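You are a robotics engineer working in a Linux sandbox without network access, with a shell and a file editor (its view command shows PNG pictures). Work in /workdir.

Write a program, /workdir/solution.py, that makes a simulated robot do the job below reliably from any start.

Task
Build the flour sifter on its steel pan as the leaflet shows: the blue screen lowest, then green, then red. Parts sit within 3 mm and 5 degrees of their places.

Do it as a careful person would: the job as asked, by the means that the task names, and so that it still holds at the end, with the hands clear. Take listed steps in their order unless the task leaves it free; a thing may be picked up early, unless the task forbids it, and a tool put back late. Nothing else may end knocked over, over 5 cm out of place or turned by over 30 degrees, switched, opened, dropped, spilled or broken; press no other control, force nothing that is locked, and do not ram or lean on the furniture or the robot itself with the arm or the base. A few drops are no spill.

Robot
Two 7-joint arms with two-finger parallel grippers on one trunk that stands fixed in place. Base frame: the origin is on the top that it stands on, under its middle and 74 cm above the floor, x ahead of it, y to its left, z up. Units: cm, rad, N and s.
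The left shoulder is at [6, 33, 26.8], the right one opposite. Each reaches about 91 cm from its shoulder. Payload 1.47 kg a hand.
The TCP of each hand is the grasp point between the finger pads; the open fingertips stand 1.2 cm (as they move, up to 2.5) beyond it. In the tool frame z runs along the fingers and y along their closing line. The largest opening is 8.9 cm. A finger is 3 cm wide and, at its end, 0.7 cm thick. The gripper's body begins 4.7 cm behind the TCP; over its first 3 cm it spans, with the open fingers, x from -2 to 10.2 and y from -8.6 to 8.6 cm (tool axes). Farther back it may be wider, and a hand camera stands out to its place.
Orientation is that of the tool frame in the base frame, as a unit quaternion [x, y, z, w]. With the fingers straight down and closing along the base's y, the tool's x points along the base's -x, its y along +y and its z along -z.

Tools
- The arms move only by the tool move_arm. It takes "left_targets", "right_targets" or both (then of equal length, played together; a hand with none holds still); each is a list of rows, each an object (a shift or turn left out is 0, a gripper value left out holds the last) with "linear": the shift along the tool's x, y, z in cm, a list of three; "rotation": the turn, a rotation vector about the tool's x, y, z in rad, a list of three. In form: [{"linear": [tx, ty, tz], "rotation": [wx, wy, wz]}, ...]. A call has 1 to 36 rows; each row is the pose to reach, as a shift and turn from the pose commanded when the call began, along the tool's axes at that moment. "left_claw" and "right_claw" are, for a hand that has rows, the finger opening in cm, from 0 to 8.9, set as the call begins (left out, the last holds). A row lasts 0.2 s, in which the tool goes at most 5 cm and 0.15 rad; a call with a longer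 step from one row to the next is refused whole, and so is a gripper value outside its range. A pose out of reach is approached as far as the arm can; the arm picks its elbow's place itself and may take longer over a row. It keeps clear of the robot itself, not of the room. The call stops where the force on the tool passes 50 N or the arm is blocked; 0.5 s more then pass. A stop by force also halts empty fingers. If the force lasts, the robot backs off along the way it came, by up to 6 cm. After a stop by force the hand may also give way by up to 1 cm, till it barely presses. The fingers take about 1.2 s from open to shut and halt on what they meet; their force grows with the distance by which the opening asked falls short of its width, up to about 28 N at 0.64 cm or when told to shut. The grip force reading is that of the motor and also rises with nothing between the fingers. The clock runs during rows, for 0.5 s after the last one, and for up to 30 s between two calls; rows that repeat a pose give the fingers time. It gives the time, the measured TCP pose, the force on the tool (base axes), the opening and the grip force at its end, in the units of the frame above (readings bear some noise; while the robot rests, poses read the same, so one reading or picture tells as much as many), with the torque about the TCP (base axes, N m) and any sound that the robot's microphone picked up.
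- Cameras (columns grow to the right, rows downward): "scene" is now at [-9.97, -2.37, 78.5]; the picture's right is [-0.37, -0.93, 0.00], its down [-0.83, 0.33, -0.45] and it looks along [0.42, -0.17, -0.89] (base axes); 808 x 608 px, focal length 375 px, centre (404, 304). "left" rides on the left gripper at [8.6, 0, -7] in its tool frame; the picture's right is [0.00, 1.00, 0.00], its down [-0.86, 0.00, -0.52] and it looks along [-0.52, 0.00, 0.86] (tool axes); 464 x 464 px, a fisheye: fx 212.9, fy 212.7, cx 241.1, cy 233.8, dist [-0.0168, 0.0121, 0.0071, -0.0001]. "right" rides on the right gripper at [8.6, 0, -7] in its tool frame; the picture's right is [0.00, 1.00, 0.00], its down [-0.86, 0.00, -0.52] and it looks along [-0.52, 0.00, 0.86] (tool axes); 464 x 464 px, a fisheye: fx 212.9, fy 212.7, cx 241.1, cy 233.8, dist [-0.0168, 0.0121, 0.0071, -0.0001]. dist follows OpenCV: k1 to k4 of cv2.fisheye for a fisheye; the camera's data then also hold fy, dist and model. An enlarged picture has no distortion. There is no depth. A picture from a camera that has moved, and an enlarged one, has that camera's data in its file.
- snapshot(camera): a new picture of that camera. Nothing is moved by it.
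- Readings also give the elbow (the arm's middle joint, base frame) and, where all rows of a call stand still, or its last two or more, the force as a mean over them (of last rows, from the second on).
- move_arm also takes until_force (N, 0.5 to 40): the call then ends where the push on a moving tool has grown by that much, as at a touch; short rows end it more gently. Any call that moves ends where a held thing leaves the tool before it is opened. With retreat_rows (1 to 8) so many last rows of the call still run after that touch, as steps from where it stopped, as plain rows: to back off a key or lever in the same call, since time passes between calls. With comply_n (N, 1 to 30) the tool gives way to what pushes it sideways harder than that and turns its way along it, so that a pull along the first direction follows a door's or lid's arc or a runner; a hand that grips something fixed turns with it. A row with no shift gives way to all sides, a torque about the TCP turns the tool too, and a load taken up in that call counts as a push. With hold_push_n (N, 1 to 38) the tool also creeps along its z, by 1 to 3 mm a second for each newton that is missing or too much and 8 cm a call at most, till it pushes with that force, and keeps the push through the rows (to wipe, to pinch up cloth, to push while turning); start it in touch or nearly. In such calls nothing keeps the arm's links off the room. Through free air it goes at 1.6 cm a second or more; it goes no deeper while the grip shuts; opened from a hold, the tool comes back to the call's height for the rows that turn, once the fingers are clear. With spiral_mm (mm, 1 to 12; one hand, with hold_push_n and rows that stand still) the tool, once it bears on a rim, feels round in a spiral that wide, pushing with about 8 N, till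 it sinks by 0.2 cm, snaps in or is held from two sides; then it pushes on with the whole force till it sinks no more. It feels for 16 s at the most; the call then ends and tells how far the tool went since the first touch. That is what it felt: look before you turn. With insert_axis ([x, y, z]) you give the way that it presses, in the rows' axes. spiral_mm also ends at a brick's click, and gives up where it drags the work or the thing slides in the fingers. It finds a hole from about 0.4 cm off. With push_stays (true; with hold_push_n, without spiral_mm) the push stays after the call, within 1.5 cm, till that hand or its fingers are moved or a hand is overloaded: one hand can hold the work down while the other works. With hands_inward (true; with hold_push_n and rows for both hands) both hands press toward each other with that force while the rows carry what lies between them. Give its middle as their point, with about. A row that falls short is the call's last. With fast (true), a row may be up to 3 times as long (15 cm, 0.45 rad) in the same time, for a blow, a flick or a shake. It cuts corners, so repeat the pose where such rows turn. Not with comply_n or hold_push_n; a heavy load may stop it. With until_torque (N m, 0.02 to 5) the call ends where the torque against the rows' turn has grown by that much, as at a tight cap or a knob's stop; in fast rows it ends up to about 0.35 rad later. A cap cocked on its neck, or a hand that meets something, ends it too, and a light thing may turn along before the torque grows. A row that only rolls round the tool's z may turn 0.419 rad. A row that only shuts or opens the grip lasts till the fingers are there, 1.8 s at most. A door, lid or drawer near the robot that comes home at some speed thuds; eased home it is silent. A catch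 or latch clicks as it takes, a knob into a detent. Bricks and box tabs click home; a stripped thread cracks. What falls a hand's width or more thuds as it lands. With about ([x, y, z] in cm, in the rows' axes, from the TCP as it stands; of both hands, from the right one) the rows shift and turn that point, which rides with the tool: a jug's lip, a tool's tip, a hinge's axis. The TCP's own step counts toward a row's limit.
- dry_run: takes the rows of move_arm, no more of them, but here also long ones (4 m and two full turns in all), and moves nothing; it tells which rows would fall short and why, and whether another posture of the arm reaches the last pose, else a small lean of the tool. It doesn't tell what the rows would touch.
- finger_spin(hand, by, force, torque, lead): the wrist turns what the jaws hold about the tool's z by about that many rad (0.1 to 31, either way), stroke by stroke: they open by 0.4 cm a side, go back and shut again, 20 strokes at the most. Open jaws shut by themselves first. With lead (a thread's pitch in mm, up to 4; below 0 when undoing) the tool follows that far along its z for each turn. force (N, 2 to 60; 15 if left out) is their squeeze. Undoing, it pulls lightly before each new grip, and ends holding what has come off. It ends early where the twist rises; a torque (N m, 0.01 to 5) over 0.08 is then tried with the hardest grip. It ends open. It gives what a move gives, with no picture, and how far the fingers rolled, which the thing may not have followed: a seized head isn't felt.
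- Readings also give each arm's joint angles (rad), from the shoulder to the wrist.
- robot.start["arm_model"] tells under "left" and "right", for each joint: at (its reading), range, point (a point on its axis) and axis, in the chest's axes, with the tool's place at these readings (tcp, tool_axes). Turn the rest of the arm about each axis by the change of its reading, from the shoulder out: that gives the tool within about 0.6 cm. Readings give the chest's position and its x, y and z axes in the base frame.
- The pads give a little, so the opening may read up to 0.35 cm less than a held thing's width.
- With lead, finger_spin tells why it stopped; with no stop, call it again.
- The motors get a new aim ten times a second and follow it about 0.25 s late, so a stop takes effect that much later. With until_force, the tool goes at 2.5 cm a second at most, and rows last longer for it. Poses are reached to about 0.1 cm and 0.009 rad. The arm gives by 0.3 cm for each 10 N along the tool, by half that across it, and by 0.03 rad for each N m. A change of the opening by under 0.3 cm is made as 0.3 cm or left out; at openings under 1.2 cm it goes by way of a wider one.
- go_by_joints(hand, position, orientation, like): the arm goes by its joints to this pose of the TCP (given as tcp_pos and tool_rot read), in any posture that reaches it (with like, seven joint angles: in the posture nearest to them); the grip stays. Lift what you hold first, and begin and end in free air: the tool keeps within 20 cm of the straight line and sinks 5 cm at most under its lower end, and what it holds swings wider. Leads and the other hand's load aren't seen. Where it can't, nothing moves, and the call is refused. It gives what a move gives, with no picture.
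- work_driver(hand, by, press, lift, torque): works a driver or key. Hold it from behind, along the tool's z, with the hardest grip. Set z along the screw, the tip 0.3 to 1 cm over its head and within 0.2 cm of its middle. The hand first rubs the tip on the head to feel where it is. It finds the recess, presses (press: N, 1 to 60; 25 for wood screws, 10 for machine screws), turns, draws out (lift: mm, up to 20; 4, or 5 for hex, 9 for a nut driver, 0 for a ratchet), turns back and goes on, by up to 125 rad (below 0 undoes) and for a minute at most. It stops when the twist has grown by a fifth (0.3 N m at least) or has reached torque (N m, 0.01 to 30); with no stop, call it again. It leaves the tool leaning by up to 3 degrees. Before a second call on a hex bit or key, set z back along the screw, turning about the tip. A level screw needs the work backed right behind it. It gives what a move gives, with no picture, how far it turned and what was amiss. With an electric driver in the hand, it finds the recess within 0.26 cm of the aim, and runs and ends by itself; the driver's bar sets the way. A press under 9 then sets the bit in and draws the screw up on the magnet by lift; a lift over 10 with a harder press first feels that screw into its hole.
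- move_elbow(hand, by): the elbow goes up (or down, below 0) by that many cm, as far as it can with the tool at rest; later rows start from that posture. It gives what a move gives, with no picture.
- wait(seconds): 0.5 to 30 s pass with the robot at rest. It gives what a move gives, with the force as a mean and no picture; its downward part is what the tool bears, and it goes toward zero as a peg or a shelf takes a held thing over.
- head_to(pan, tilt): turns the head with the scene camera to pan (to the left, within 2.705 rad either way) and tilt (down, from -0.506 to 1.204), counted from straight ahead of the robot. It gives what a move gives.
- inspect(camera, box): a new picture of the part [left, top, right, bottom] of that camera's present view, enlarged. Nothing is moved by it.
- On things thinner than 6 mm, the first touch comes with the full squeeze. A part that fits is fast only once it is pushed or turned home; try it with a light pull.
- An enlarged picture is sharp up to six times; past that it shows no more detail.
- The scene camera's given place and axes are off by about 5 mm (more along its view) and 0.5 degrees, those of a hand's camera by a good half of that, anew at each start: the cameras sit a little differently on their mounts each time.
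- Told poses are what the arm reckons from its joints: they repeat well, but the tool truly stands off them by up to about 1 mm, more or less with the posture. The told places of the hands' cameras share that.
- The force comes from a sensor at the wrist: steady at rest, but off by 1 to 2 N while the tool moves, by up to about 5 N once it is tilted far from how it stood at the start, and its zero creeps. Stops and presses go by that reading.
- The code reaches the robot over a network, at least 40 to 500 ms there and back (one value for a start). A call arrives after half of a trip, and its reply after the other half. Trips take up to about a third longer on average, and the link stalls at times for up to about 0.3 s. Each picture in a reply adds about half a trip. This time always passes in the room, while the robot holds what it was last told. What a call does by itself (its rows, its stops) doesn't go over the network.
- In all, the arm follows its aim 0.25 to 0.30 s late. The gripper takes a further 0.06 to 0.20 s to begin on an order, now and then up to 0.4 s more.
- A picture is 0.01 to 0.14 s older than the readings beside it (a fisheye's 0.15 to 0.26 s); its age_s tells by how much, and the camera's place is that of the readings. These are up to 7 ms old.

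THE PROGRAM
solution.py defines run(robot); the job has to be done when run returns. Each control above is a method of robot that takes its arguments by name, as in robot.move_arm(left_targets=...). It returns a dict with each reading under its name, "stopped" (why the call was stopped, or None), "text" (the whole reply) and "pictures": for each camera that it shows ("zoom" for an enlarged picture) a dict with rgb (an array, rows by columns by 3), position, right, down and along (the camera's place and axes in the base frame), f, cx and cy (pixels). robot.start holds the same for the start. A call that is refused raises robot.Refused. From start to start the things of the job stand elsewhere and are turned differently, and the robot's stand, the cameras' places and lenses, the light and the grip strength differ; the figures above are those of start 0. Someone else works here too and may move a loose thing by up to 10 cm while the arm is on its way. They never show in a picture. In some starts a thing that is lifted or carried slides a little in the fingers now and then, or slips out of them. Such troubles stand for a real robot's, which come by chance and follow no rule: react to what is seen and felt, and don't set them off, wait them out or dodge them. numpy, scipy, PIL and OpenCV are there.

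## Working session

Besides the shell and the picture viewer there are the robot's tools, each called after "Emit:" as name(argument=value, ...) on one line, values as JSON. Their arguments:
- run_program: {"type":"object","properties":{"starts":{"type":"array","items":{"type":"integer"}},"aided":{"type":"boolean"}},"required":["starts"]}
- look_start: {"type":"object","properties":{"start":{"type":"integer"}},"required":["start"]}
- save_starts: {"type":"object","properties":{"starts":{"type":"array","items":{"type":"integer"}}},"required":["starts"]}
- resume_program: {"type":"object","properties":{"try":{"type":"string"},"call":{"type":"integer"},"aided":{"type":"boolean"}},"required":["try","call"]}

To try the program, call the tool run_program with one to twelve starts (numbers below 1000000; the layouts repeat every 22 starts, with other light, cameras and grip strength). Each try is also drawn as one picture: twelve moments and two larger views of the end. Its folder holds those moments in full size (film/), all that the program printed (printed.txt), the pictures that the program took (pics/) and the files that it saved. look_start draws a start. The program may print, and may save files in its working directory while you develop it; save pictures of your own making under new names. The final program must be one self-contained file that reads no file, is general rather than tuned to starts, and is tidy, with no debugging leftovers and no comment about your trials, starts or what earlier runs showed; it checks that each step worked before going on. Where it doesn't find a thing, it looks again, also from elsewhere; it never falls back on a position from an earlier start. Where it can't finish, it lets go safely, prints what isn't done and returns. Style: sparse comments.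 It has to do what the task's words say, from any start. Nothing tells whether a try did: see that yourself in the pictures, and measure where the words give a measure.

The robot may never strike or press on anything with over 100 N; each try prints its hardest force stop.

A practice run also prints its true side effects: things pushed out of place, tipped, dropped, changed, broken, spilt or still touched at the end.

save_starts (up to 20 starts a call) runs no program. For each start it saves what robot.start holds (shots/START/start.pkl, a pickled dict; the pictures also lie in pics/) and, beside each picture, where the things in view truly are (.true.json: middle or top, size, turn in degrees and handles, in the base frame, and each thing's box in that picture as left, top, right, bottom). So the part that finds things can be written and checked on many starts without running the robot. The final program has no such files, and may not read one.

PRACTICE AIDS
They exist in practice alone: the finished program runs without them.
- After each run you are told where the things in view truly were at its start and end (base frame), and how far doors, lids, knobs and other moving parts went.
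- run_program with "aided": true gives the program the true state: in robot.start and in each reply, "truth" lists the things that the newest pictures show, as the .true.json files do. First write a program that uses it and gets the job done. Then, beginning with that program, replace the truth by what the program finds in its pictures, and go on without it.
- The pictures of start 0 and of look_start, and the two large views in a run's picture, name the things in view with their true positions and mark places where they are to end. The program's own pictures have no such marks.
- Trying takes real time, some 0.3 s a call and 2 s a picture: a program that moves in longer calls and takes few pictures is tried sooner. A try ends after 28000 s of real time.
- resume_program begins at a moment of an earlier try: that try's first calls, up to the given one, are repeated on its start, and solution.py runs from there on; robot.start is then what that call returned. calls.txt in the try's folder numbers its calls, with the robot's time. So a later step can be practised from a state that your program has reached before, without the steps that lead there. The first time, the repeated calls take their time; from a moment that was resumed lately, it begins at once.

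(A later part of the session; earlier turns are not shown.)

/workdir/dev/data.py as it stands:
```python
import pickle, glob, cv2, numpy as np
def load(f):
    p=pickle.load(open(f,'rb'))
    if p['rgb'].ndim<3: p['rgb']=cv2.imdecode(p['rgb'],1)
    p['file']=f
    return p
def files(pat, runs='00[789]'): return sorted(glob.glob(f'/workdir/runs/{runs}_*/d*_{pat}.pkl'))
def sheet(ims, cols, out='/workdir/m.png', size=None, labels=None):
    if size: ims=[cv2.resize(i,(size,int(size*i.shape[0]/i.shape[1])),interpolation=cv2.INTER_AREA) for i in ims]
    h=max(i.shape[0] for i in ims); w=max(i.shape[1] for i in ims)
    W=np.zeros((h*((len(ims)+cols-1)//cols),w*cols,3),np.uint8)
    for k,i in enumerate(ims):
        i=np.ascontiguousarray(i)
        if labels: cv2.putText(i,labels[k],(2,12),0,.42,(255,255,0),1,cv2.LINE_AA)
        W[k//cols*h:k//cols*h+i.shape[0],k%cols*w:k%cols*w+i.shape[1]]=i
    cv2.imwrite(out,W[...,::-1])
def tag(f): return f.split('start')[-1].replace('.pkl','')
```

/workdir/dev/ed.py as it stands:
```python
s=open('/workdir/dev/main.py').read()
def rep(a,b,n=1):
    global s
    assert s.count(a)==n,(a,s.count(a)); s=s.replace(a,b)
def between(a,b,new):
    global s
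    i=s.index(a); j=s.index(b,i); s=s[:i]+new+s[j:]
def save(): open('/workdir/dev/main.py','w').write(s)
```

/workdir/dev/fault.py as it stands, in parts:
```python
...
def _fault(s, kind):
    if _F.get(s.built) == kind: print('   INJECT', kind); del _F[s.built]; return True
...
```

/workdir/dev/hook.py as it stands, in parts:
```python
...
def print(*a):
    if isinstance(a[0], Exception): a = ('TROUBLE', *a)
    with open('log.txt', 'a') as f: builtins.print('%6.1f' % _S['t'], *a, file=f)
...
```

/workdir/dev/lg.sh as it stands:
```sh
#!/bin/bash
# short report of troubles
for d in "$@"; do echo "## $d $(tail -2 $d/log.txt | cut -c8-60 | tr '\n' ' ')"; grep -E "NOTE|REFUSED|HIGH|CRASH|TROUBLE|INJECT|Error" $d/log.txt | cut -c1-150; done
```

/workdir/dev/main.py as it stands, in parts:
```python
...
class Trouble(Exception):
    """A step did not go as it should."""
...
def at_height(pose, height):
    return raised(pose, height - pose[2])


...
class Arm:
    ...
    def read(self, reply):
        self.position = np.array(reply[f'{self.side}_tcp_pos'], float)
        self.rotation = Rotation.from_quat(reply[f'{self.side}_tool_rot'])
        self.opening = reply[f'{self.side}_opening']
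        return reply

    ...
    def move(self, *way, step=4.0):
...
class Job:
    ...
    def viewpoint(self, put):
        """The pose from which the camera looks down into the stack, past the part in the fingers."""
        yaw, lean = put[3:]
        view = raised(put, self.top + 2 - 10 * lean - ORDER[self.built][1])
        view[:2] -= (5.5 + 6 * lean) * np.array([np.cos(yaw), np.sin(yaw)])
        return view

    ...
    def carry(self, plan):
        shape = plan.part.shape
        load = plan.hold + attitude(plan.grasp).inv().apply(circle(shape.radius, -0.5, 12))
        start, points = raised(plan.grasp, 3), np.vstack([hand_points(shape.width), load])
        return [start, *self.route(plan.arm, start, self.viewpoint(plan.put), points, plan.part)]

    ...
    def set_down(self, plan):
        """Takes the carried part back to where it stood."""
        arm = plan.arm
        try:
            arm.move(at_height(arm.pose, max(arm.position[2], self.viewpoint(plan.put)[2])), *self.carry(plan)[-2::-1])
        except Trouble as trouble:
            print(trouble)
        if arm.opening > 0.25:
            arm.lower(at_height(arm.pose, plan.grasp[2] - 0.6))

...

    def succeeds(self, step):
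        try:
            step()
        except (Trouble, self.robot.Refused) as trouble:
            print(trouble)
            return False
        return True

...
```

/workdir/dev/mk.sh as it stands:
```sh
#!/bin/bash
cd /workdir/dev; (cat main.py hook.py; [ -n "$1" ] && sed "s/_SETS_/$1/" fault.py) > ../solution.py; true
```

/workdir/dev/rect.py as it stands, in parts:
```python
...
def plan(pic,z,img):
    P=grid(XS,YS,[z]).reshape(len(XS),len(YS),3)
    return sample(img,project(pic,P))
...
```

```bash
cd /workdir; awk '$2>286 && $2<302' runs/029_start216/calls.txt; awk '$2>362 && $2<378' runs/026_start203/calls.txt; ls runs/029_start216/pics | tail -22
```

```text
204 287.1 s move_arm
205 291.1 s move_arm
206 291.2 s inspect
207 291.5 s dry_run
208 292.8 s move_arm
209 295.2 s move_arm
210 296.6 s move_arm
211 298.4 s move_arm
212 299.3 s move_arm
213 300.5 s move_arm
214 300.6 s dry_run
205 366.4 s move_arm
206 366.8 s inspect
207 367.5 s dry_run
208 369.0 s move_arm
209 372.0 s move_arm
210 373.7 s move_arm
211 375.8 s move_arm
212 376.9 s move_arm
234_zoom.json
234_zoom.png
241_zoom.json
241_zoom.png
255_zoom.json
255_zoom.png
258_right.json
258_right.png
260_right.json
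260_right.png
265_zoom.json
265_zoom.png
266_zoom.json
266_zoom.png
274_zoom.json
274_zoom.png
280_zoom.json
280_zoom.png
281_zoom.json
281_zoom.png
287_zoom.json
287_zoom.png
```

```bash
cd /workdir; cat > solution.py <<'EOF'
import numpy as np
def run(robot):
    def show(tag, r):
        print(tag, r['right_tcp_pos'], 'F', r['right_wrist_force'], 'M', r['right_moment'], 'o', r['right_opening'], 'g', r['right_grip_force'], r.get('stopped'))
    def lid():
        t = robot.inspect(camera='right', box=[140, 200, 340, 400]).get('truth') or []
        print('   ', [(x['centre'], x.get('tilt')) for x in t if 'sifter lid' in x['name']])
    show('start', robot.start); lid()
    for i in range(9):
        r = robot.move_arm(right_targets=[dict(linear=[0, 0, -2])] * 2)
        show(i, r); lid()
        if r['stopped']: break
EOF
```

```text
(no output)
```

Emit:
resume_program(try="029_start216", call=210, aided=true)

```text
start 216: the program ran to its end; ended at 300 s after 7 calls; force stops 0; side effects: none; picture: runs/030_start216/film.png
truly, at the start (base frame, cm): sifter pan middle [35.2, -17.6, 1.8], turned -63.0 degrees; sieve frame middle [23.0, 1.9, 2.0], turned -121.0 degrees; fine screen middle [42.7, -31.5, 1.1], turned -83.0 degrees; sweeper middle [34.5, 6.1, 0.8], turned -131.0 degrees; sieve frame middle [11.3, -15.0, 2.0], turned -72.0 degrees; medium screen middle [23.2, -13.1, 1.1], turned 7.0 degrees; sweeper middle [42.8, -44.4, 0.8], turned -129.0 degrees; sieve frame middle [46.9, 17.2, 2.0], turned 87.0 degrees; coarse screen middle [26.7, -33.5, 1.1], turned 6.0 degrees; sweeper middle [40.0, -5.1, 0.8], turned 170.0 degrees; sifter lid middle [48.2, -19.4, 1.5], turned -92.0 degrees; flour sifter leaflet middle [64.4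, -10.2, 13.3], turned -89.0 degrees; spindle middle [41.5, 27.8, 8.1], turned -90.0 degrees; spindle holder middle [41.5, 27.8, 1.5], turned -90.0 degrees; light switch rocker middle [73.4, -65.0, 45.3], turned to 7.0 degrees (shut -7.0, open 7.0)
truly, at the end (base frame, cm): sifter pan middle [35.2, -17.6, 1.8], turned -63.0 degrees; sieve frame middle [35.2, -17.5, 4.9], turned -140.0 degrees; fine screen middle [35.3, -17.4, 5.0], turned -53.0 degrees; sweeper middle [34.6, -17.9, 11.7], turned -146.0 degrees; sieve frame middle [35.2, -17.5, 8.2], turned -54.0 degrees; medium screen middle [35.1, -17.6, 8.3], turned 7.0 degrees; sweeper middle [35.2, -18.3, 8.4], turned -83.0 degrees; sieve frame middle [35.3, -17.5, 11.5], turned 57.0 degrees; coarse screen middle [35.2, -17.6, 11.6], turned 36.0 degrees; sweeper middle [34.6, -17.4, 5.1], turned 173.0 degrees; sifter lid middle [45.6, -18.4, 1.5], turned -93.0 degrees; flour sifter leaflet middle [64.4, -10.2, 13.3], turned -89.0 degrees
truly, parts that move: light switch rocker turns from -7 (shut) to 7 (open) degrees: 7 at the start, 7 to 7 on the way, 7 at the end
start [48.2, -19.3, 3.88] F [-0.3, 0.4, 0.8] M [-0.06, -0.01, 0.02] o 2.21 g 28.1 None
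    [([48.2, -19.4, 1.5], 0)]
0 [48.28, -19.32, 5.87] F [0.1, 0.6, -0.9] M [-0.09, 0.01, 0.0] o 2.21 g 28.4 None
    [([48.3, -19.4, 3.5], 0)]
1 [48.26, -19.34, 7.92] F [0.2, 0.2, -0.7] M [-0.01, 0.02, 0.0] o 2.21 g 28.0 None
    [([48.2, -19.4, 5.5], 0)]
2 [48.25, -19.27, 9.88] F [0.0, 0.3, -0.1] M [-0.05, -0.02, 0.0] o 0.0 g 12.6 stopped in row 2 (right hand): the held thing left the tool; the commanded pose is now the measured one
    [([45.6, -18.4, 1.5], 0)]
```

```bash
cd /workdir; for d in 013_start53 021_start158 022_start160 023_start162 024_start154 024_start162; do echo "## $d $(tail -2 runs/$d/log.txt | head -1)"; grep -B3 -A4 "NOTE.*left the tool" runs/$d/log.txt | grep -v leaflets | grep -A7 -E "fit [0-9]+ lid" | cut -c1-150; done
```

```text
## 013_start53  412.1 The sifter is built.
 307.6    fit 38 lid [46.75 -5.8   0.53] d [-1.17 -0.31  0.08] score 0.67
 315.3    NOTE move_arm stopped in row 5 (right hand): the held thing left the tool; the commanded pose is now the measured one []
 315.3 lid: right arm: stopped in row 5 (right hand): the held thing left the tool; the commanded pose is now the measured one
 327.4   view 39 stack [35.35 -4.05]  missing ['lid']
 330.5   view 40 stack [35.35 -4.05]  missing ['lid']
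 333.1   view 41 stack [35.35 -4.05] lid[46. -4.] missing []
 344.1 == 10 lid left grasp [46.4  -3.8   3.85 -0.79  0.  ] put [35.35 -4.05 16.65 -0.79  0.  ] clear 1.3 cal [35.35 -4.05 -0.06  0.04  0.34  0.16  0.
 350.0    fit 42 lid [45.68 -4.55 -0.33] d [-0.65 -0.76  0.01] score 0.76
 357.5    NOTE move_arm stopped in row 4 (left hand): the held thing left the tool; the commanded pose is now the measured one []
 357.5 lid: left arm: stopped in row 4 (left hand): the held thing left the tool; the commanded pose is now the measured one
 368.6   view 43 stack [35.35 -4.05]  missing ['lid']
 372.3   view 44 stack [35.35 -4.05]  missing ['lid']
 374.9   view 45 stack [35.35 -4.05] lid[46. -4.] missing []
## 021_start158  657.0 The sifter is built.
 566.4    fit 58 lid [43.44 -4.75 -0.14] d [ 1.13 -0.36  0.02] tilt [0.1 0.2] f 510 score 0.68
 576.2    NOTE move_arm stopped in row 8 (left hand): the held thing left the tool; the commanded pose is now the measured one ['heard: thud']
 576.2 TROUBLE left arm: stopped in row 8 (left hand): the held thing left the tool; the commanded pose is now the measured one
 589.6   view 59 stack [20.97  0.91] lid[42. -4.] missing []
 602.6    fit 60 pan [20.89  1.16  9.72] d [-0.05  0.02 -0.01] tilt [-0.  -0.1] f 681 score 0.71
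## 022_start160  421.1 The sifter is built.
 119.8    fit 5 lid [42.74  0.31  0.04] d [-1.26  0.11  0.02] tilt [0.  0.2] f 509 score 0.72
 126.9    NOTE move_arm stopped in row 5 (right hand): the held thing left the tool; the commanded pose is now the measured one []
 126.9 scramble: right arm: stopped in row 5 (right hand): the held thing left the tool; the commanded pose is now the measured one
 144.8 SCRAMBLED
 145.9   view 6 stack [ 49.8 -26.4] green screen[33. 16.] blue screen[30. -8.] lid[43.  1.] red screen[ 14. -20.] sweeper[40. -7.] sweeper[ 39. -26.] 
## 023_start162  733.6 The sifter is built.
 551.9    fit 58 lid [ 40.64 -15.42  -0.04] d [-0.25  0.18  0.03] tilt [0.1 0.2] f 504 score 0.68
 560.5    NOTE move_arm stopped in row 8 (right hand): the held thing left the tool; the commanded pose is now the measured one ['heard: thud']
 560.5 TROUBLE right arm: stopped in row 8 (right hand): the held thing left the tool; the commanded pose is now the measured one
 574.1   view 59 stack [35.62  8.77]  missing ['lid']
 585.9    fit 60 lid [36.02  8.87 11.56] d [-0.28  0.29 -1.4 ] tilt [-0.2 -0.1] f 674 score 0.53
## 024_start154  645.6 The sifter is built.
 132.5    fit 6 lid [ 45.48 -34.49  -0.23] d [-1.92 -1.09  0.02] tilt [-0.1 -0. ] f 516 score 0.76
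 138.6    route [ 45. -34.   9.] [ 43. -26.   9.] [ 42. -22.  10.] gap 2.3 cpu 0.21
 140.4    NOTE move_arm stopped in row 6 (right hand): the held thing left the tool; the commanded pose is now the measured one []
 140.4 scramble: right arm: stopped in row 6 (right hand): the held thing left the tool; the commanded pose is now the measured one
 152.0   view 7 stack [ 11.7  -13.99] green screen[ 30. -13.] red screen[ 33. -45.] blue screen[ 36. -33.] lid[ 47. -30.] sweeper[ 23. -23.] sweeper[4
 159.6 == 1 red screen right grasp [ 32.8  -44.8    3.2   -0.52   0.  ] put [  8.69 -58.97   3.2   -1.31   0.  ] clear 3.8
## 024_start162  653.9 The sifter is built.
 577.8    fit 57 lid [ 40.48 -15.38  -0.03] d [-0.39  0.23  0.04] tilt [0.1 0.2] f 510 score 0.69
 584.2    route [ 41. -16.  21.] [36. -5. 21.] [32.  5. 19.] gap 1.5 cpu 0.17
 586.7    NOTE move_arm stopped in row 10 (right hand): the held thing left the tool; the commanded pose is now the measured one ['heard: thud']
 586.7 TROUBLE right arm: stopped in row 10 (right hand): the held thing left the tool; the commanded pose is now the measured one
 600.4   view 58 stack [35.58  8.76] lid[ 39. -12.] missing []
 607.8    route [39. 27. 25.] [38. 22. 25.] [36.  9. 25.] gap 6.1 cpu 0.04
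```

```bash
cd /workdir/dev; python3 - <<'EOF'
from ed import *
rep('''        try:
            arm.move(at_height(arm.pose, max(arm.position[2], self.viewpoint(plan.put)[2])), *self.carry(plan)[-2::-1])
        except Trouble as trouble:
            print(trouble)
''','''        clear = at_height(arm.pose, max(arm.position[2], self.viewpoint(plan.put)[2]))
        self.succeeds(arm.move, clear, *self.carry(plan)[-2::-1])
''')
rep('''    def succeeds(self, step):
        try:
            step()
        except (Trouble, self.robot.Refused) as trouble:
            print(trouble)
''','''    def succeeds(self, step, *arguments):
        try:
            step(*arguments)
        except (Trouble, self.robot.Refused) as trouble:
            print(f'Setback: {trouble}')
''')
save()
EOF
sed -i 's/NOTE|REFUSED/Setback|NOTE|REFUSED/' lg.sh
cat >> fault.py <<'EOF'
_ll = Job.locate_load
def locate_load(s, plan):
    if _fault(s, 'back'): raise Trouble('injected: take it back')
    return _ll(s, plan)
Job.locate_load = locate_load
EOF
./mk.sh "[{1:'back',2:'lift',3:'back',4:'perch',5:'back',7:'stack',8:'hover',10:'back'},{1:'perch',2:'back',3:'lift',4:'lift',6:'hover',7:'back',9:'back',10:'perch'}]"; python3 -c "import ast;ast.parse(open('../solution.py').read())"
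```

```text
(no output)
```

Emit:
run_program(starts=[230,231,232,233], aided=true)

```text
start 230: the program ran to its end; ended at 566 s after 312 calls; force stops 0; side effects: none; picture: runs/031_start230/film.png
truly, at the start (base frame, cm): sifter pan middle [26.6, 6.0, 1.8], turned -48.0 degrees; sieve frame middle [5.8, 16.5, 2.0], turned -24.0 degrees; fine screen middle [27.5, -13.3, 1.1], turned -63.0 degrees; sweeper middle [18.9, 18.5, 0.8], turned 26.0 degrees; sieve frame middle [12.8, -11.7, 2.0], turned -2.0 degrees; medium screen middle [40.8, 13.6, 1.1], turned -147.0 degrees; sweeper middle [37.9, -19.6, 0.8], turned -179.0 degrees; sieve frame middle [39.3, 30.0, 2.0], turned 94.0 degrees; coarse screen middle [29.1, -27.2, 1.1], turned 174.0 degrees; sweeper middle [13.6, -1.7, 0.8], turned -167.0 degrees; sifter lid middle [43.5, -5.0, 1.5], turned -90.0 degrees; flour sifter leaflet middle [58.4, 2.0, 13.3], turned -90.0 degrees
truly, at the end (base frame, cm): sifter pan middle [26.6, 5.7, 1.8], turned -47.0 degrees; sieve frame middle [10.6, 14.3, 2.0], turned -31.0 degrees; fine screen middle [18.5, 1.6, 2.1], turned -87.0 degrees; sweeper middle [18.9, 18.5, 0.8], turned 26.0 degrees; sieve frame middle [12.7, -11.8, 2.0], turned -1.0 degrees; medium screen middle [40.8, 13.6, 1.1], turned -147.0 degrees; sweeper middle [17.8, 1.5, 2.2], turned -170.0 degrees; sieve frame middle [18.5, 1.6, 2.0], turned -5.0 degrees; coarse screen middle [29.1, -27.2, 1.1], turned 174.0 degrees; sweeper middle [10.3, -2.2, 0.8], turned -170.0 degrees; sifter lid middle [43.5, -5.0, 1.5], turned -90.0 degrees

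start 231: the program ran to its end; ended at 966 s after 548 calls; force stops 0; side effects: none; picture: runs/031_start231/film.png
truly, at the start (base frame, cm): sifter pan middle [27.7, 5.4, 1.8], turned 86.0 degrees; sieve frame middle [16.4, 6.5, 2.0], turned 85.0 degrees; fine screen middle [41.7, -7.5, 1.1], turned -65.0 degrees; sweeper middle [20.2, 16.6, 0.8], turned -74.0 degrees; sieve frame middle [15.9, -7.1, 2.0], turned -108.0 degrees; medium screen middle [35.5, 22.1, 1.1], turned -176.0 degrees; sweeper middle [38.9, -29.4, 0.8], turned -96.0 degrees; sieve frame middle [22.5, 33.7, 2.0], turned 15.0 degrees; coarse screen middle [28.2, -32.2, 1.1], turned 15.0 degrees; sweeper middle [19.8, -21.4, 0.8], turned 136.0 degrees; sifter lid middle [40.7, 6.0, 1.5], turned -34.0 degrees; flour sifter leaflet middle [58.5, 5.2, 13.3], turned -90.0 degrees
truly, at the end (base frame, cm): sifter pan middle [27.6, 5.4, 1.8], turned 85.0 degrees; sieve frame middle [27.6, 5.4, 8.2], turned 40.0 degrees; sieve frame middle [27.6, 5.4, 4.9], turned -122.0 degrees; sieve frame middle [27.7, 5.4, 11.5], turned 59.0 degrees; coarse screen middle [27.6, 5.5, 11.6], turned 70.0 degrees; sweeper middle [26.9, 5.9, 11.7], turned 154.0 degrees; sifter lid middle [27.6, 5.4, 14.3], turned -19.0 degrees

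start 232: the program ran to its end; ended at 853 s after 525 calls; force stops 0; side effects: none; picture: runs/031_start232/film.png
truly, at the start (base frame, cm): sifter pan middle [32.4, 0.2, 1.8], turned 3.0 degrees; sieve frame middle [17.5, 12.2, 2.0], turned 135.0 degrees; fine screen middle [31.5, -18.0, 1.1], turned -77.0 degrees; sweeper middle [47.8, 12.0, 0.8], turned -110.0 degrees; sieve frame middle [10.5, -16.6, 2.0], turned 79.0 degrees; medium screen middle [37.2, 18.9, 1.1], turned 161.0 degrees; sweeper middle [46.3, -21.1, 0.8], turned 131.0 degrees; sieve frame middle [24.1, 29.6, 2.0], turned 141.0 degrees; coarse screen middle [32.9, -37.9, 1.1], turned 91.0 degrees; sweeper middle [16.3, -2.1, 0.8], turned 35.0 degrees; sifter lid middle [46.7, -3.9, 1.5], turned -98.0 degrees; flour sifter leaflet middle [63.4, -3.0, 13.3], turned -90.0 degrees
truly, at the end (base frame, cm): sifter pan middle [32.4, 0.2, 1.8], turned 3.0 degrees; sieve frame middle [32.5, 0.2, 4.9], turned 139.0 degrees; sweeper middle [32.1, -0.5, 11.7], turned -110.0 degrees; sieve frame middle [32.5, 0.2, 8.2], turned 83.0 degrees; sieve frame middle [32.5, 0.2, 11.5], turned 82.0 degrees; coarse screen middle [32.4, 0.2, 11.6], turned 137.0 degrees; sifter lid middle [32.4, 0.1, 14.3], turned -98.0 degrees

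start 233: the program ran to its end; ended at 989 s after 557 calls; force stops 1, the hardest at 50 N; side effects: none; picture: runs/031_start233/film.png
truly, at the start (base frame, cm): sifter pan middle [26.7, -1.6, 1.8], turned 94.0 degrees; sieve frame middle [25.9, 10.9, 2.0], turned 52.0 degrees; fine screen middle [54.8, -34.1, 1.1], turned 62.0 degrees; sweeper middle [43.4, 29.1, 0.8], turned 36.0 degrees; sieve frame middle [12.0, -5.5, 2.0], turned -108.0 degrees; medium screen middle [40.0, 9.2, 1.1], turned -58.0 degrees; sweeper middle [20.2, -26.9, 0.8], turned 47.0 degrees; sieve frame middle [11.3, 10.9, 2.0], turned -87.0 degrees; coarse screen middle [41.9, -33.7, 1.1], turned -14.0 degrees; sweeper middle [30.0, 25.5, 0.8], turned 143.0 degrees; sifter lid middle [39.2, -19.8, 1.5], turned -100.0 degrees; flour sifter leaflet middle [63.4, -3.0, 13.3], turned -90.0 degrees
truly, at the end (base frame, cm): sifter pan middle [26.7, -1.6, 1.8], turned 94.0 degrees; sieve frame middle [26.8, -1.6, 8.2], turned 51.0 degrees; sweeper middle [27.4, -1.1, 8.4], turned 39.0 degrees; sieve frame middle [26.7, -1.6, 4.9], turned -104.0 degrees; medium screen middle [26.8, -1.6, 8.3], turned -73.0 degrees; sieve frame middle [26.7, -1.7, 11.5], turned -70.0 degrees; coarse screen middle [26.7, -1.7, 11.6], turned 48.0 degrees; sweeper middle [23.6, 27.1, 0.8], turned -130.0 degrees; sifter lid middle [39.2, -19.8, 1.5], turned -100.0 degrees; bush middle [25.5, 41.5, 0.9], turned -90.0 degrees; spindle middle [41.5, 37.8, 8.1], turned -90.0 degrees; ring burr middle [31.8, 44.0, 1.2], turned -90.0 degrees; spindle holder middle [41.5, 37.8, 1.5], turned -90.0 degrees; spacer middle [24.5, 47.5, 0.5], turned -90.0 degrees; setting ring middle [39.5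, 46.5, 0.5], turned -90.0 degrees; cone burr middle [30.8, 52.5, 1.3], turned -90.0 degrees
```

```bash
cd /workdir; dev/lg.sh runs/031*
```

```text
## runs/031_start230 Not done: frame, green screen, sweeper, frame, red sc cpu 28.7 
  42.8    INJECT perch
  47.2    seat False [ 0.05 -0.03  0.71] HIGH
  51.0 Setback: the frame does not sit in its place
 180.9    INJECT back
 180.9 Setback: injected: take it back
 277.5    INJECT lift
 281.9 Setback: dropped
 345.8    INJECT lift
 350.2 Setback: dropped
 396.1    seat False [ 0.03 -0.01  0.32] HIGH
 398.3 Setback: the stack is not seen where it was
 432.3 Setback: the stack is not seen where it was
 432.3 Setback: the stack is not clear to build on
 457.3 Setback: the stack is not seen where it was
 457.3 Setback: the stack is not clear to build on
 480.9 Setback: the stack is not seen where it was
 480.9 Setback: the stack is not clear to build on
 505.5 Setback: the stack is not seen where it was
 505.5 Setback: the stack is not clear to build on
 531.2 Setback: the stack is not seen where it was
 531.2 Setback: the stack is not clear to build on
 556.3 Setback: the stack is not seen where it was
 556.3 Setback: the stack is not clear to build on
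## runs/031_start231 The sifter is built. cpu 43.2 
  40.6    INJECT back
  40.6 Setback: injected: take it back
 134.4    INJECT lift
 138.7 Setback: dropped
 209.6    INJECT back
 209.6 Setback: injected: take it back
 271.8 Setback: the sweeper is not between the fingers
 360.9    INJECT perch
 365.3    seat False [-0.01 -0.    0.76] HIGH
 368.6 Setback: the frame does not sit in its place
 501.9    INJECT back
 501.9 Setback: injected: take it back
 594.6    INJECT stack
 618.2 Setback: the stack is not seen where it was
 653.4 Setback: the stack is not seen where it was
 653.4 Setback: the stack is not clear to build on
 750.9    INJECT hover
 756.2 Setback: dropped
 865.8    INJECT back
 865.8 Setback: injected: take it back
## runs/031_start232 The sifter is built. cpu 42.2 
  42.4    INJECT back
  42.4 Setback: injected: take it back
 118.3    INJECT lift
 122.5 Setback: dropped
 184.4    INJECT back
 184.4 Setback: injected: take it back
 264.4    INJECT perch
 268.1    seat False [-0.   -0.07  0.76] HIGH
 270.9 Setback: the frame does not sit in its place
 393.7 Setback: the green screen is not between the fingers
 426.5    INJECT back
 426.5 Setback: injected: take it back
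 526.9    INJECT stack
 558.0 Setback: the stack is not seen where it was
 588.9 Setback: the stack is not seen where it was
 588.9 Setback: the stack is not clear to build on
 669.5    INJECT hover
 674.1 Setback: dropped
 773.5    INJECT back
 773.5 Setback: injected: take it back
## runs/031_start233 Not done: sweeper, lid cpu 47.2 
  39.9    INJECT perch
  44.6    seat False [0.03 0.03 0.71] HIGH
  48.1 Setback: the frame does not sit in its place
 179.5    INJECT back
 179.5 Setback: injected: take it back
 278.1    INJECT lift
 282.7 Setback: dropped
 315.3 Setback: the fingers met something on the way down to the sweeper
 345.1 Setback: the fingers met something on the way down to the sweeper
 373.8 Setback: the fingers met something on the way down to the sweeper
 437.8    INJECT lift
 442.6 Setback: dropped
 537.3 Setback: the fingers met something on the way down to the sweeper
 568.7 Setback: the fingers met something on the way down to the sweeper
 601.5 Setback: the fingers met something on the way down to the sweeper
 635.3    INJECT hover
 641.3 Setback: dropped
 730.7    INJECT back
 730.7 Setback: injected: take it back
 876.9    NOTE move_arm None ["left hand out of reach, approached as far as the arm can: row 3 (row 3: the arm would meet the robot's body; short by 0
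 876.9 Setback: left arm: fell short
 906.5 Setback: the fingers met something on the way down to the sweeper
 938.5 Setback: the fingers met something on the way down to the sweeper
 971.5    NOTE move_arm stopped in row 1 (right hand): the force on the tool passed its limit at 50 N (the readings are from after the stop); the comm
 971.5 Setback: the sweeper is not between the fingers
 975.3    NOTE move_arm None ['right hand out of reach, approached as far as the arm can: row 3 (row 3: the arm would meet the other arm; short by 0.7
 975.3 Setback: right arm: fell short
 978.6    NOTE move_arm None ['right hand out of reach, approached as far as the arm can: row 1 (row 1: the arm would meet the other arm; short by 3.7
 978.6 Setback: right arm: fell short
 980.6    NOTE move_arm None ['right hand out of reach, approached as far as the arm can: row 1 (row 1: the arm would meet the other arm; short by 3.7
 980.6 Setback: right arm: fell short
 982.8    NOTE move_arm None ['right hand out of reach, approached as far as the arm can: row 1 (row 1: the arm would meet the other arm; short by 3.7
 982.8 Setback: right arm: fell short
 984.8    NOTE move_arm None ['right hand out of reach, approached as far as the arm can: row 1 (row 1: the arm would meet the other arm; short by 3.7
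 984.8 Setback: right arm: fell short
 986.8    NOTE move_arm None ['right hand out of reach, approached as far as the arm can: row 1 (row 1: the arm would meet the other arm; short by 3.7
 986.8 Setback: right arm: fell short
 988.7    NOTE move_arm None ['right hand out of reach, approached as far as the arm can: row 1 (row 1: the arm would meet the other arm; short by 3.7
 988.7 Setback: right arm: fell short
```

```bash
cd /workdir; awk '$1<200' runs/031_start230/log.txt | grep -v -E "leaflets|route" | cut -c1-200
```

```text
   0.0 FAULTS {1: 'perch', 2: 'back', 3: 'lift', 4: 'lift', 6: 'hover', 7: 'back', 9: 'back', 10: 'perch'}
  19.0   view 1 stack [26.4  5.6] green screen[41. 13.] red screen[ 29. -27.] blue screen[ 27. -14.] lid[43. -5.] sweeper[18. 18.] sweeper[ 39. -20.] frame[ 13. -12.] frame[40. 30.] sweeper[14. -2.] f
  26.4 == 1 frame left grasp [38.73 25.62  4.5  -0.26  0.  ] put [22.83  3.54  7.4  -1.05  0.  ] clear 4.9
  32.1    fit 2 frame [39.36 30.4   0.27] d [-0.44  0.8   0.27] tilt [0.3 0.2] f 495 score 0.61
  42.8    fit 3 pan [26.91  6.27  0.24] d [0.51 0.67 0.01] tilt [0.4 0.1] f 340 score 0.66
  42.8    drift [0. 0.] true 
  42.8    fit 4 frame [23.9  10.62  5.87] d [ 0.23  0.23 -0.  ] tilt [ 0.2 -0.2] f 329 score 0.54
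  42.8    held [-0.08 -0.32  0.  ] o 0.56
  42.8    INJECT perch
  47.2    fit 5 frame [27.25  6.68  3.88] d [0.08 0.13 0.03] tilt [ 0.7 -0.3] f 327 score 0.60
  47.2    held [-0.07 -0.13 -0.03] o 0.56
  47.2    seat False [ 0.05 -0.03  0.71] HIGH
  51.0    fit 6 frame [27.11  5.96  4.2 ] d [ 0.2  -0.31  1.07] tilt [-0.2 -0.3] f 611 score 0.26
  51.0 Setback: the frame does not sit in its place
  63.9   view 7 stack [26.77  6.12] green screen[41. 13.] red screen[ 29. -27.] blue screen[ 27. -14.] lid[43. -5.] sweeper[18. 18.] sweeper[ 39. -20.] frame[ 13. -12.] sweeper[14. -2.] frame[ 6. 16.]
  67.1   view 8 stack [26.77  6.12] green screen[41. 13.] red screen[ 29. -27.] blue screen[ 27. -14.] lid[43. -5.] sweeper[18. 18.] sweeper[ 39. -20.] frame[ 13. -12.] sweeper[14. -2.] frame[ 6. 16.]
  70.7   view 9 stack [26.77  6.12] green screen[41. 13.] red screen[ 29. -27.] blue screen[ 27. -14.] lid[43. -5.] sweeper[18. 18.] sweeper[ 39. -20.] frame[ 13. -12.] sweeper[14. -2.] frame[ 6. 16.]
  73.8   view 10 stack [26.77  6.12] green screen[41. 13.] red screen[ 29. -27.] blue screen[ 27. -14.] lid[43. -5.] sweeper[18. 18.] sweeper[ 39. -20.] frame[ 13. -12.] sweeper[14. -2.] frame[ 6. 16.
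  77.2   view 11 stack [26.77  6.12] green screen[41. 13.] red screen[ 29. -27.] blue screen[ 27. -14.] lid[43. -5.] sweeper[18. 18.] sweeper[ 39. -20.] frame[ 13. -12.] sweeper[14. -2.] frame[ 6. 16.
  88.3   view 12 stack [26.77  6.12] green screen[41. 13.] red screen[ 29. -27.] blue screen[ 27. -14.] lid[43. -5.] sweeper[18. 18.] sweeper[ 39. -20.] frame[ 13. -12.] sweeper[14. -2.] frame[ 6. 16.
  90.8   view 13 stack [26.77  6.12] green screen[41. 13.] red screen[ 29. -27.] blue screen[ 27. -14.] lid[43. -5.] sweeper[18. 18.] sweeper[ 39. -20.] frame[ 13. -12.] sweeper[14. -2.] frame[ 6. 16.
  94.4   view 14 stack [26.77  6.12] green screen[41. 13.] red screen[ 29. -27.] blue screen[ 27. -14.] lid[43. -5.] sweeper[18. 18.] sweeper[ 39. -20.] frame[ 13. -12.] sweeper[14. -2.] frame[ 6. 16.
  97.6   view 15 stack [26.77  6.12] green screen[41. 13.] red screen[ 29. -27.] blue screen[ 27. -14.] lid[43. -5.] sweeper[18. 18.] sweeper[ 39. -20.] frame[ 13. -12.] sweeper[14. -2.] frame[ 6. 16.
 107.7    fit 16 frame [27.04  6.67  3.45] d [0.17 0.37 0.32] tilt [ 0.7 -0.1] f 697 score 0.33
 107.7    fit 17 frame [27.15  6.85  3.45] d [ 0.27  0.55 -0.03] tilt [ 8.8 -4.7] f 570 score 0.64
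 131.3 == 1 frame right grasp [30.22  3.94  7.65  1.05  0.17] put [27.84  2.14  7.4   0.26  0.  ] clear 1.3
 138.9    fit 18 frame [26.71  5.93  3.14] d [-0.34 -0.74 -0.08] tilt [ 8.4 -4. ] f 510 score 0.70
 149.3    fit 19 pan [26.13  5.33 -0.04] d [-0.63 -0.79  0.02] tilt [0.3 0.3] f 341 score 0.77
 149.3    drift [0. 0.] true 
 149.3    fit 20 frame [20.9   4.33  5.41] d [ 0.04  0.27 -0.04] tilt [-0.1  1.5] f 357 score 0.56
 149.3    held [ 0.11 -0.25  0.04] o 0.52
 155.6    seat True [-0.   -0.07  0.12] 
 158.5    fit 21 frame [26.09  5.26  2.9 ] d [-0.03 -0.07  0.04] tilt [0.3 0.2] f 625 score 0.74
 158.5    fit 22 pan [26.09  5.25  3.3 ] d [-0.05 -0.1   0.03] tilt [0.2 0.4] f 534 score 0.75
 158.5    drift [-0.04 -0.08] true [ 0.  -0.1]
 164.3 == 2 blue screen right grasp [ 27.2  -13.6    3.2    0.79   0.  ] put [26.52  5.72  7.1   1.05  0.  ] clear 4.3
 171.2    fit 23 blue [ 27.2  -13.8   -0.04] d [ 0.14  0.41 -0.02] tilt [0.1 0.4] f 544 score 0.67
 180.9    fit 24 pan [26.43  4.99  3.22] d [-0.1  -0.11 -0.06] tilt [0.1 0.2] f 352 score 0.75
 180.9    drift [-0.05 -0.1 ] true [ 0.  -0.1]
 180.9    INJECT back
 180.9 Setback: injected: take it back
```

```bash
cd /workdir; awk '($1>270 && $1<420) || ($1>850 && $1<979)' runs/031_start233/log.txt | grep -v -E "leaflets|drift" | cut -c1-200
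```

```text
 271.9    fit 32 sweeper [30.87 25.14  0.27] d [-0.29  0.64  0.06] tilt [-0.1 -0.1] f 998 score 0.78
 278.1    INJECT lift
 282.7 Setback: dropped
 295.4   view 33 stack [26.76 -1.63] green screen[40.  8.] red screen[ 42. -35.] lid[ 40. -21.] sweeper[ 20. -29.] sweeper[30. 28.] sweeper[43. 28.] frame[12. 10.] frame[26. 10.] missing []
 301.6 == 3 sweeper right grasp [29.6  27.6   3.22  1.31  0.  ] put [26.76 -1.63  7.52  1.05  0.  ] clear 4.0
 304.4    route [30. 28.  9.] [33. 11.  9.] [ 39. -27.  21.] gap 2.1 cpu 0.09
 310.5    fit 34 sweeper [28.95 27.48 -0.54] d [-0.64  0.24 -0.33] tilt [-0.1 -0. ] f 1048 score 0.64
 315.3 Setback: the fingers met something on the way down to the sweeper
 328.2   view 35 stack [26.76 -1.63] green screen[40.  8.] red screen[ 42. -35.] lid[ 40. -21.] sweeper[ 20. -29.] sweeper[29. 28.] sweeper[43. 28.] frame[12. 10.] frame[26. 10.] missing []
 335.2 == 3 sweeper left grasp [28.8  27.8   3.22 -0.26  0.  ] put [26.76 -1.63  7.52 -0.52  0.  ] clear 6.0
 337.3    route [29. 28. 11.] [32. 28. 11.] [39. 27. 21.] gap 1.8 cpu 0.05
 340.8    fit 36 sweeper [28.35 28.31 -0.15] d [-0.78  0.32 -0.36] tilt [-0.1 -0.2] f 998 score 0.60
 345.1 Setback: the fingers met something on the way down to the sweeper
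 355.1   view 37 stack [26.76 -1.63] green screen[40.  8.] red screen[ 42. -35.] lid[ 40. -21.] sweeper[ 20. -29.] sweeper[29. 28.] sweeper[43. 28.] frame[12. 10.] frame[26. 10.] missing []
 362.1 == 3 sweeper left grasp [29.   27.8   3.22 -1.57  0.  ] put [26.76 -1.63  7.52 -1.57  0.  ] clear 4.4
 363.7    route [29. 28. 11.] [32. 28. 11.] [40. 27. 21.] gap 1.8 cpu 0.06
 369.1    fit 38 sweeper [28.63 28.12 -0.2 ] d [-0.64  0.58 -0.38] tilt [-0.1 -0.1] f 999 score 0.60
 373.8 Setback: the fingers met something on the way down to the sweeper
 384.3   view 39 stack [26.76 -1.63] green screen[40.  8.] red screen[ 42. -35.] lid[ 40. -21.] sweeper[ 20. -29.] sweeper[28. 28.] sweeper[43. 28.] frame[12. 10.] frame[26. 10.] missing []
 390.6 == 3 sweeper right grasp [ 21.03 -28.38   3.35   0.26  -0.35] put [27.5  -1.2   7.65  0.52 -0.35] clear 3.1
 393.0    route [ 21. -28.  11.] [ 35. -28.  11.] [ 39. -27.  21.] gap 4.9 cpu 0.05
 397.0    fit 40 sweeper [ 19.41 -27.53  -0.06] d [-0.43  1.26  0.03] tilt [-0.1  0.1] f 959 score 0.83
 403.2    route [ 21. -27.   8.] [ 23. -10.   8.] [25. -3. 16.] gap 2.0 cpu 0.21
 407.4    fit 41 pan [26.43 -1.91  3.19] d [-0.03 -0.01 -0.03] tilt [-0.1  0.3] f 407 score 0.72
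 407.4    fit 42 blue [26.47 -1.89  3.83] d [0.04 0.02 0.04] tilt [0.1 0. ] f 601 score 0.70
 407.4    fit 43 sweeper [23.59 -3.52 12.44] d [-0.01  0.06  0.05] tilt [0.1 0.4] f 1044 score 0.75
 407.4    held [ 0.01 -0.06 -0.05] o 2.04
 413.7    seat True [-0.05 -0.09 -0.04] 
 416.9    fit 44 sweeper [26.32 -1.96  4.23] d [-0.15 -0.07 -0.  ] tilt [-0. -0.] f 1534 score 0.74
 416.9    fit 45 pan [26.35 -1.96  3.19] d [-0.09 -0.05 -0.02] tilt [-0.1  0.2] f 560 score 0.75
 850.6    fit 91 red [26.65 -1.94 10.32] d [-0.02 -0.1   0.06] tilt [-0.   0.1] f 699 score 0.67
 850.6    fit 92 pan [26.62 -1.96  9.7 ] d [-0.03 -0.1   0.03] tilt [-0.2  0.2] f 558 score 0.70
 866.4 == 9 sweeper left grasp [26.6  28.2   3.22 -0.26  0.  ] put [26.73 -1.6  14.12 -1.05  0.  ] clear 7.4
 869.1    route [27. 28. 11.] [30. 28. 11.] [40. 27. 21.] gap 1.8 cpu 0.04
 872.7    fit 93 sweeper [26.21 28.67 -0.18] d [-0.67  0.31 -0.38] tilt [-0.1 -0.2] f 988 score 0.62
 876.9    NOTE move_arm None ["left hand out of reach, approached as far as the arm can: row 3 (row 3: the arm would meet the robot's body; short by 0.3 cm and 0.0 rad)"]
 876.9 Setback: left arm: fell short
 886.2   view 94 stack [26.73 -1.6 ] lid[ 40. -21.] sweeper[27. 28.] missing []
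 892.5 == 9 sweeper right grasp [26.6  28.2   3.22  1.05  0.  ] put [26.73 -1.6  14.12  1.05  0.  ] clear 4.5
 895.5    route [27. 28.  9.] [38. 12.  9.] [ 40. -27.  21.] gap 3.2 cpu 0.09
 901.8    fit 95 sweeper [26.03 28.06 -0.6 ] d [-0.47  0.21 -0.38] tilt [-0.  -0.2] f 1034 score 0.66
 906.5 Setback: the fingers met something on the way down to the sweeper
 919.6   view 96 stack [26.73 -1.6 ] lid[ 40. -21.] sweeper[26. 28.] missing []
 926.8 == 9 sweeper left grasp [26.   28.4   3.22 -1.57  0.  ] put [26.73 -1.6  14.12 -1.57  0.  ] clear 6.8
 928.4    route [26. 28. 11.] [30. 28. 11.] [39. 27. 21.] gap 1.8 cpu 0.05
 933.6    fit 97 sweeper [25.7  28.66 -0.18] d [-0.52  0.5  -0.37] tilt [-0.1 -0.2] f 998 score 0.64
 938.5 Setback: the fingers met something on the way down to the sweeper
 950.4   view 98 stack [26.73 -1.6 ] lid[ 40. -21.] sweeper[25. 28.] missing []
 956.1 == 9 sweeper right grasp [25.4  28.4   3.22  2.36  0.  ] put [26.73 -1.6  14.12  1.57  0.  ] clear 4.2
 958.5    route [25. 28.  9.] [38. 12.  9.] [ 39. -27.  21.] gap 4.2 cpu 0.10
 965.3    fit 99 sweeper [25.2  28.67 -0.2 ] d [-0.51  0.46  0.03] tilt [-0.5 -0.4] f 1040 score 0.63
 971.5    NOTE move_arm stopped in row 1 (right hand): the force on the tool passed its limit at 50 N (the readings are from after the stop); the commanded pose is now the measured one []
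 971.5 Setback: the sweeper is not between the fingers
 972.9    dry: right hand would fall short: row 2, 3, 4 (row 2: the arm would meet the other arm; short by 7.3 cm and 0.0 rad; another posture of the arm reaches the last pose
 972.9    dry: right hand would fall short: row 2, 3, 4 (row 2: the arm would meet the other arm; short by 7.3 cm and 0.0 rad; no clear posture reaches the last pose from here
 972.9    dry: right hand would fall short: row 3 (row 3: the arm is stretched; short by 4.5 cm and 0.0 rad; no clear posture reaches the last pose from here; it does with the
 975.3    NOTE move_arm None ['right hand out of reach, approached as far as the arm can: row 3 (row 3: the arm would meet the other arm; short by 0.7 cm and 0.0 rad)']
 975.3 Setback: right arm: fell short
 976.7    dry: right hand would fall short: row 1, 2, 3 (row 1: the arm would meet the other arm; short by 7.4 cm and 0.0 rad; another posture of the arm reaches the last pose
 976.7    dry: right hand would fall short: row 1, 2, 3 (row 1: the arm would meet the other arm; short by 7.4 cm and 0.0 rad; no clear posture reaches the last pose from here
 976.7    dry: right hand would fall short: row 1, 2, 3 (row 1: the arm would meet the other arm; short by 6.5 cm and 0.0 rad; no clear posture reaches the last pose from here
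 978.6    NOTE move_arm None ['right hand out of reach, approached as far as the arm can: row 1 (row 1: the arm would meet the other arm; short by 3.7 cm and 0.0 rad)']
 978.6 Setback: right arm: fell short
 978.6    dry: right hand would fall short: row 1, 2, 3 (row 1: the arm would meet the other arm; short by 7.4 cm and 0.0 rad; another posture of the arm reaches the last pose
 978.6    dry: right hand would fall short: row 1, 2, 3 (row 1: the arm would meet the other arm; short by 7.4 cm and 0.0 rad; no clear posture reaches the last pose from here
 978.6    dry: right hand would fall short: row 1, 2, 3 (row 1: the arm would meet the other arm; short by 6.5 cm and 0.0 rad; no clear posture reaches the last pose from here
```

```bash
cd /workdir; awk '$1>180 && $1<435' runs/031_start230/log.txt | grep -v -E "leaflets|drift" | cut -c1-170; cat dev/sh.py; python3 dev/sh.py 031_start233:32,34,36,99
```

```text
 180.9    fit 24 pan [26.43  4.99  3.22] d [-0.1  -0.11 -0.06] tilt [0.1 0.2] f 352 score 0.75
 180.9    INJECT back
 180.9 Setback: injected: take it back
 182.3    route [ 27. -13.   8.] [26. -6.  8.] [24.  1. 12.] gap 1.5 cpu 0.17
 201.2   view 25 stack [26.56  5.58] blue screen[ 27. -14.] green screen[41. 13.] red screen[ 29. -28.] lid[43. -5.] sweeper[18. 18.] sweeper[ 39. -20.] frame[ 13. -12.] 
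 209.0    route [27.  6. 16.] [30. -4. 16.] [ 40. -27.  21.] gap 7.0 cpu 0.04
 213.6    fit 26 pan [26.38  4.98  3.22] d [-0.07 -0.02 -0.04] tilt [0.  0.4] f 622 score 0.75
 231.2 == 2 blue screen left grasp [ 27.   -13.6    3.2   -1.05   0.  ] put [26.55  5.54  7.1  -1.05  0.  ] clear 3.9
 233.1    route [ 27. -14.  13.] [31. -1. 13.] [40. 27. 21.] gap 3.8 cpu 0.07
 238.6    fit 27 blue [ 27.64 -12.99   0.22] d [ 0.34  0.02 -0.01] tilt [ 0.5 -0.1] f 536 score 0.66
 245.0    route [ 27. -14.   8.] [26. -6.  8.] [24. 10. 12.] gap 1.5 cpu 0.19
 249.8    fit 28 pan [26.89  5.77  3.46] d [ 0.04 -0.37 -0.07] tilt [ 0.2 -0.1] f 331 score 0.66
 249.8    fit 29 blue [23.84 10.82  8.9 ] d [-0.32  0.15 -0.1 ] tilt [ 0.4 -0.1] f 380 score 0.68
 249.8    held [-0.29  0.2   0.1 ] o 1.2
 255.7    seat True [0.03 0.03 0.06] 
 258.6    fit 30 blue [26.97  5.95  4.11] d [0.08 0.18 0.05] tilt [ 0.4 -0. ] f 691 score 0.57
 258.6    fit 31 pan [26.91  6.    3.52] d [0.03 0.12 0.02] tilt [ 0.5 -0.2] f 554 score 0.59
 264.0 == 3 sweeper left grasp [14.2  -1.8   3.22 -1.31  0.  ] put [26.52  5.58  7.52 -1.05  0.  ] clear 2.8
 266.7    route [14. -2. 13.] [22.  7. 13.] [40. 27. 21.] gap 2.8 cpu 0.06
 271.7    fit 32 sweeper [14.65 -1.29  0.22] d [-0.02  0.21  0.01] tilt [ 0.2 -0.2] f 1018 score 0.76
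 277.5    INJECT lift
 281.9 Setback: dropped
 296.2   view 33 stack [26.52  5.58] green screen[41. 13.] red screen[ 29. -28.] lid[43. -5.] sweeper[18. 18.] sweeper[ 39. -20.] frame[ 13. -12.] frame[ 6. 16.] sweeper[
 302.4 == 3 sweeper right grasp [ 38.6  -20.     3.22   0.52   0.  ] put [26.52  5.58  7.52  1.05  0.  ] clear 5.0
 304.6    route [ 39. -20.  11.] [ 39. -22.  11.] [ 39. -27.  21.] gap 5.9 cpu 0.05
 308.1    fit 34 sweeper [ 38.22 -19.95   0.01] d [-0.07  0.44  0.06] tilt [-0.   0.1] f 1037 score 0.78
 314.1    route [ 39. -20.   6.] [28. -5.  6.] [24.  1. 12.] gap 1.5 cpu 0.19
 318.1    fit 35 pan [26.44  5.15  3.21] d [-0.01  0.07 -0.04] tilt [0.1 0.3] f 349 score 0.74
 318.1    fit 36 blue [26.5   5.12  3.79] d [ 0.06 -0.03 -0.02] tilt [0.1 0.3] f 540 score 0.64
 318.1    fit 37 sweeper [23.7   0.45  8.74] d [-0.02 -0.   -0.11] tilt [0. 0.] f 1015 score 0.67
 318.1    held [-0.01 -0.01  0.11] o 2.04
 323.9    seat True [ 0.04 -0.07 -0.03] 
 326.8    fit 38 sweeper [26.46  5.23  4.31] d [-0.04  0.11  0.12] tilt [-0.2  0.1] f 1562 score 0.76
 326.8    fit 39 pan [26.4   5.17  3.24] d [-0.04  0.04 -0.  ] tilt [-0.   0.3] f 562 score 0.72
 331.6 == 4 frame right grasp [ 9.57 14.34  4.5   1.05  0.  ] put [30.04  3.59 10.7   1.05  0.  ] clear 3.2
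 333.6    route [10. 14. 11.] [19.  2. 11.] [ 39. -27.  21.] gap 2.3 cpu 0.07
 339.1    fit 40 frame [ 5.57 15.98 -0.01] d [-0.37  0.07  0.05] tilt [0.1 0.3] f 511 score 0.74
 345.8    INJECT lift
 350.2 Setback: dropped
 364.2   view 41 stack [26.47  5.65] green screen[41. 13.] red screen[ 29. -28.] lid[43. -5.] sweeper[18. 18.] frame[ 13. -12.] frame[11. 14.] sweeper[11. -2.] missing []
 371.2 == 4 frame left grasp [ 16.98 -10.93   4.5   -1.31   0.  ] put [29.38  8.57 10.7  -0.79  0.  ] clear 4.9
 373.0    route [ 17. -11.  11.] [42.  0. 11.] [39. 27. 21.] gap 4.3 cpu 0.06
 378.6    fit 42 frame [ 13.21 -11.44   0.19] d [-0.28  0.29 -0.02] tilt [ 0.3 -0.4] f 498 score 0.64
 386.2    route [ 17. -11.   9.] [19. -4.  9.] [25. 12. 13.] gap 1.5 cpu 0.18
 390.2    fit 43 pan [26.8   6.02  3.39] d [ 0.05 -0.12 -0.12] tilt [ 0.3 -0.2] f 348 score 0.53
 390.2    fit 44 frame [22.76  9.78  9.25] d [ 0.01 -0.22  0.11] tilt [ 0.6 -0.4] f 340 score 0.60
 390.2    held [ 0.16  0.15 -0.11] o 0.56
 396.1    fit 45 frame [26.78  6.14  6.64] d [-0.05 -0.17  0.14] tilt [ 0.7 -0.2] f 340 score 0.64
 396.1    held [ 0.09  0.16 -0.14] o 0.56
 396.1    seat False [ 0.03 -0.01  0.32] HIGH
 398.3    fit 46 pan [27.45  7.07  3.31] d [ 0.66  1.01 -0.18] tilt [-0.  0.] f 348 score 0.15
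 398.3 Setback: the stack is not seen where it was
 399.7    route [ 17. -11.   9.] [19. -4.  9.] [25. 12. 13.] gap 1.5 cpu 0.22
 418.8   view 47 stack [26.49  5.61] green screen[41. 13.] red screen[ 29. -28.] lid[43. -5.] sweeper[18. 18.] frame[ 13. -12.] frame[11. 14.] sweeper[11. -2.] missing []
 427.9    route [26.  6. 20.] [30. -4. 20.] [ 39. -27.  21.] gap 10.3 cpu 0.05
 432.3    fit 48 pan [27.28  5.72  3.02] d [ 0.85  0.6  -0.22] tilt [ 0.1 -0.1] f 710 score 0.17
 432.3 Setback: the stack is not seen where it was
 432.3 Setback: the stack is not clear to build on
import sys; sys.path.insert(0,'/workdir/dev')
from data import *
import main as M
def draw(f,size=600):
    p=load(f); im=p['rgb']; s=size/im.shape[1]; im=cv2.resize(im,None,fx=s,fy=s,interpolation=cv2.INTER_CUBIC)
    if 'at' in p:
        sh={k.split()[0]:v for k,v in M.SHAPES.items()}[f[:-4].split('_')[-1]]
        for r,z in sh.edges:
            for u,v in (M.project(p,p['at']+M.Rotation.from_rotvec(p.get('tilt',np.zeros(3))).apply(M.circle(r,z,48)))+.5)*s-.5: cv2.circle(im,(int(u*16),int(v*16)),14,(0,255,0),-1,cv2.LINE_AA,4)
    return im,tag(f)+(' %.2f'%p['score'] if 'score' in p else '')
if __name__=='__main__':
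    fs=[]
    for a in sys.argv[1:]:
        run,ns=a.split(':')
        for n in ns.split(','): fs+=glob.glob(f'/workdir/runs/{run}/d{int(n):03d}_*.pkl')
    L=[draw(f,600 if len(fs)<=6 else 440) for f in fs]
    sheet([l[0] for l in L],min(len(L),3 if len(fs)<=6 else 4),labels=[l[1] for l in L])
```

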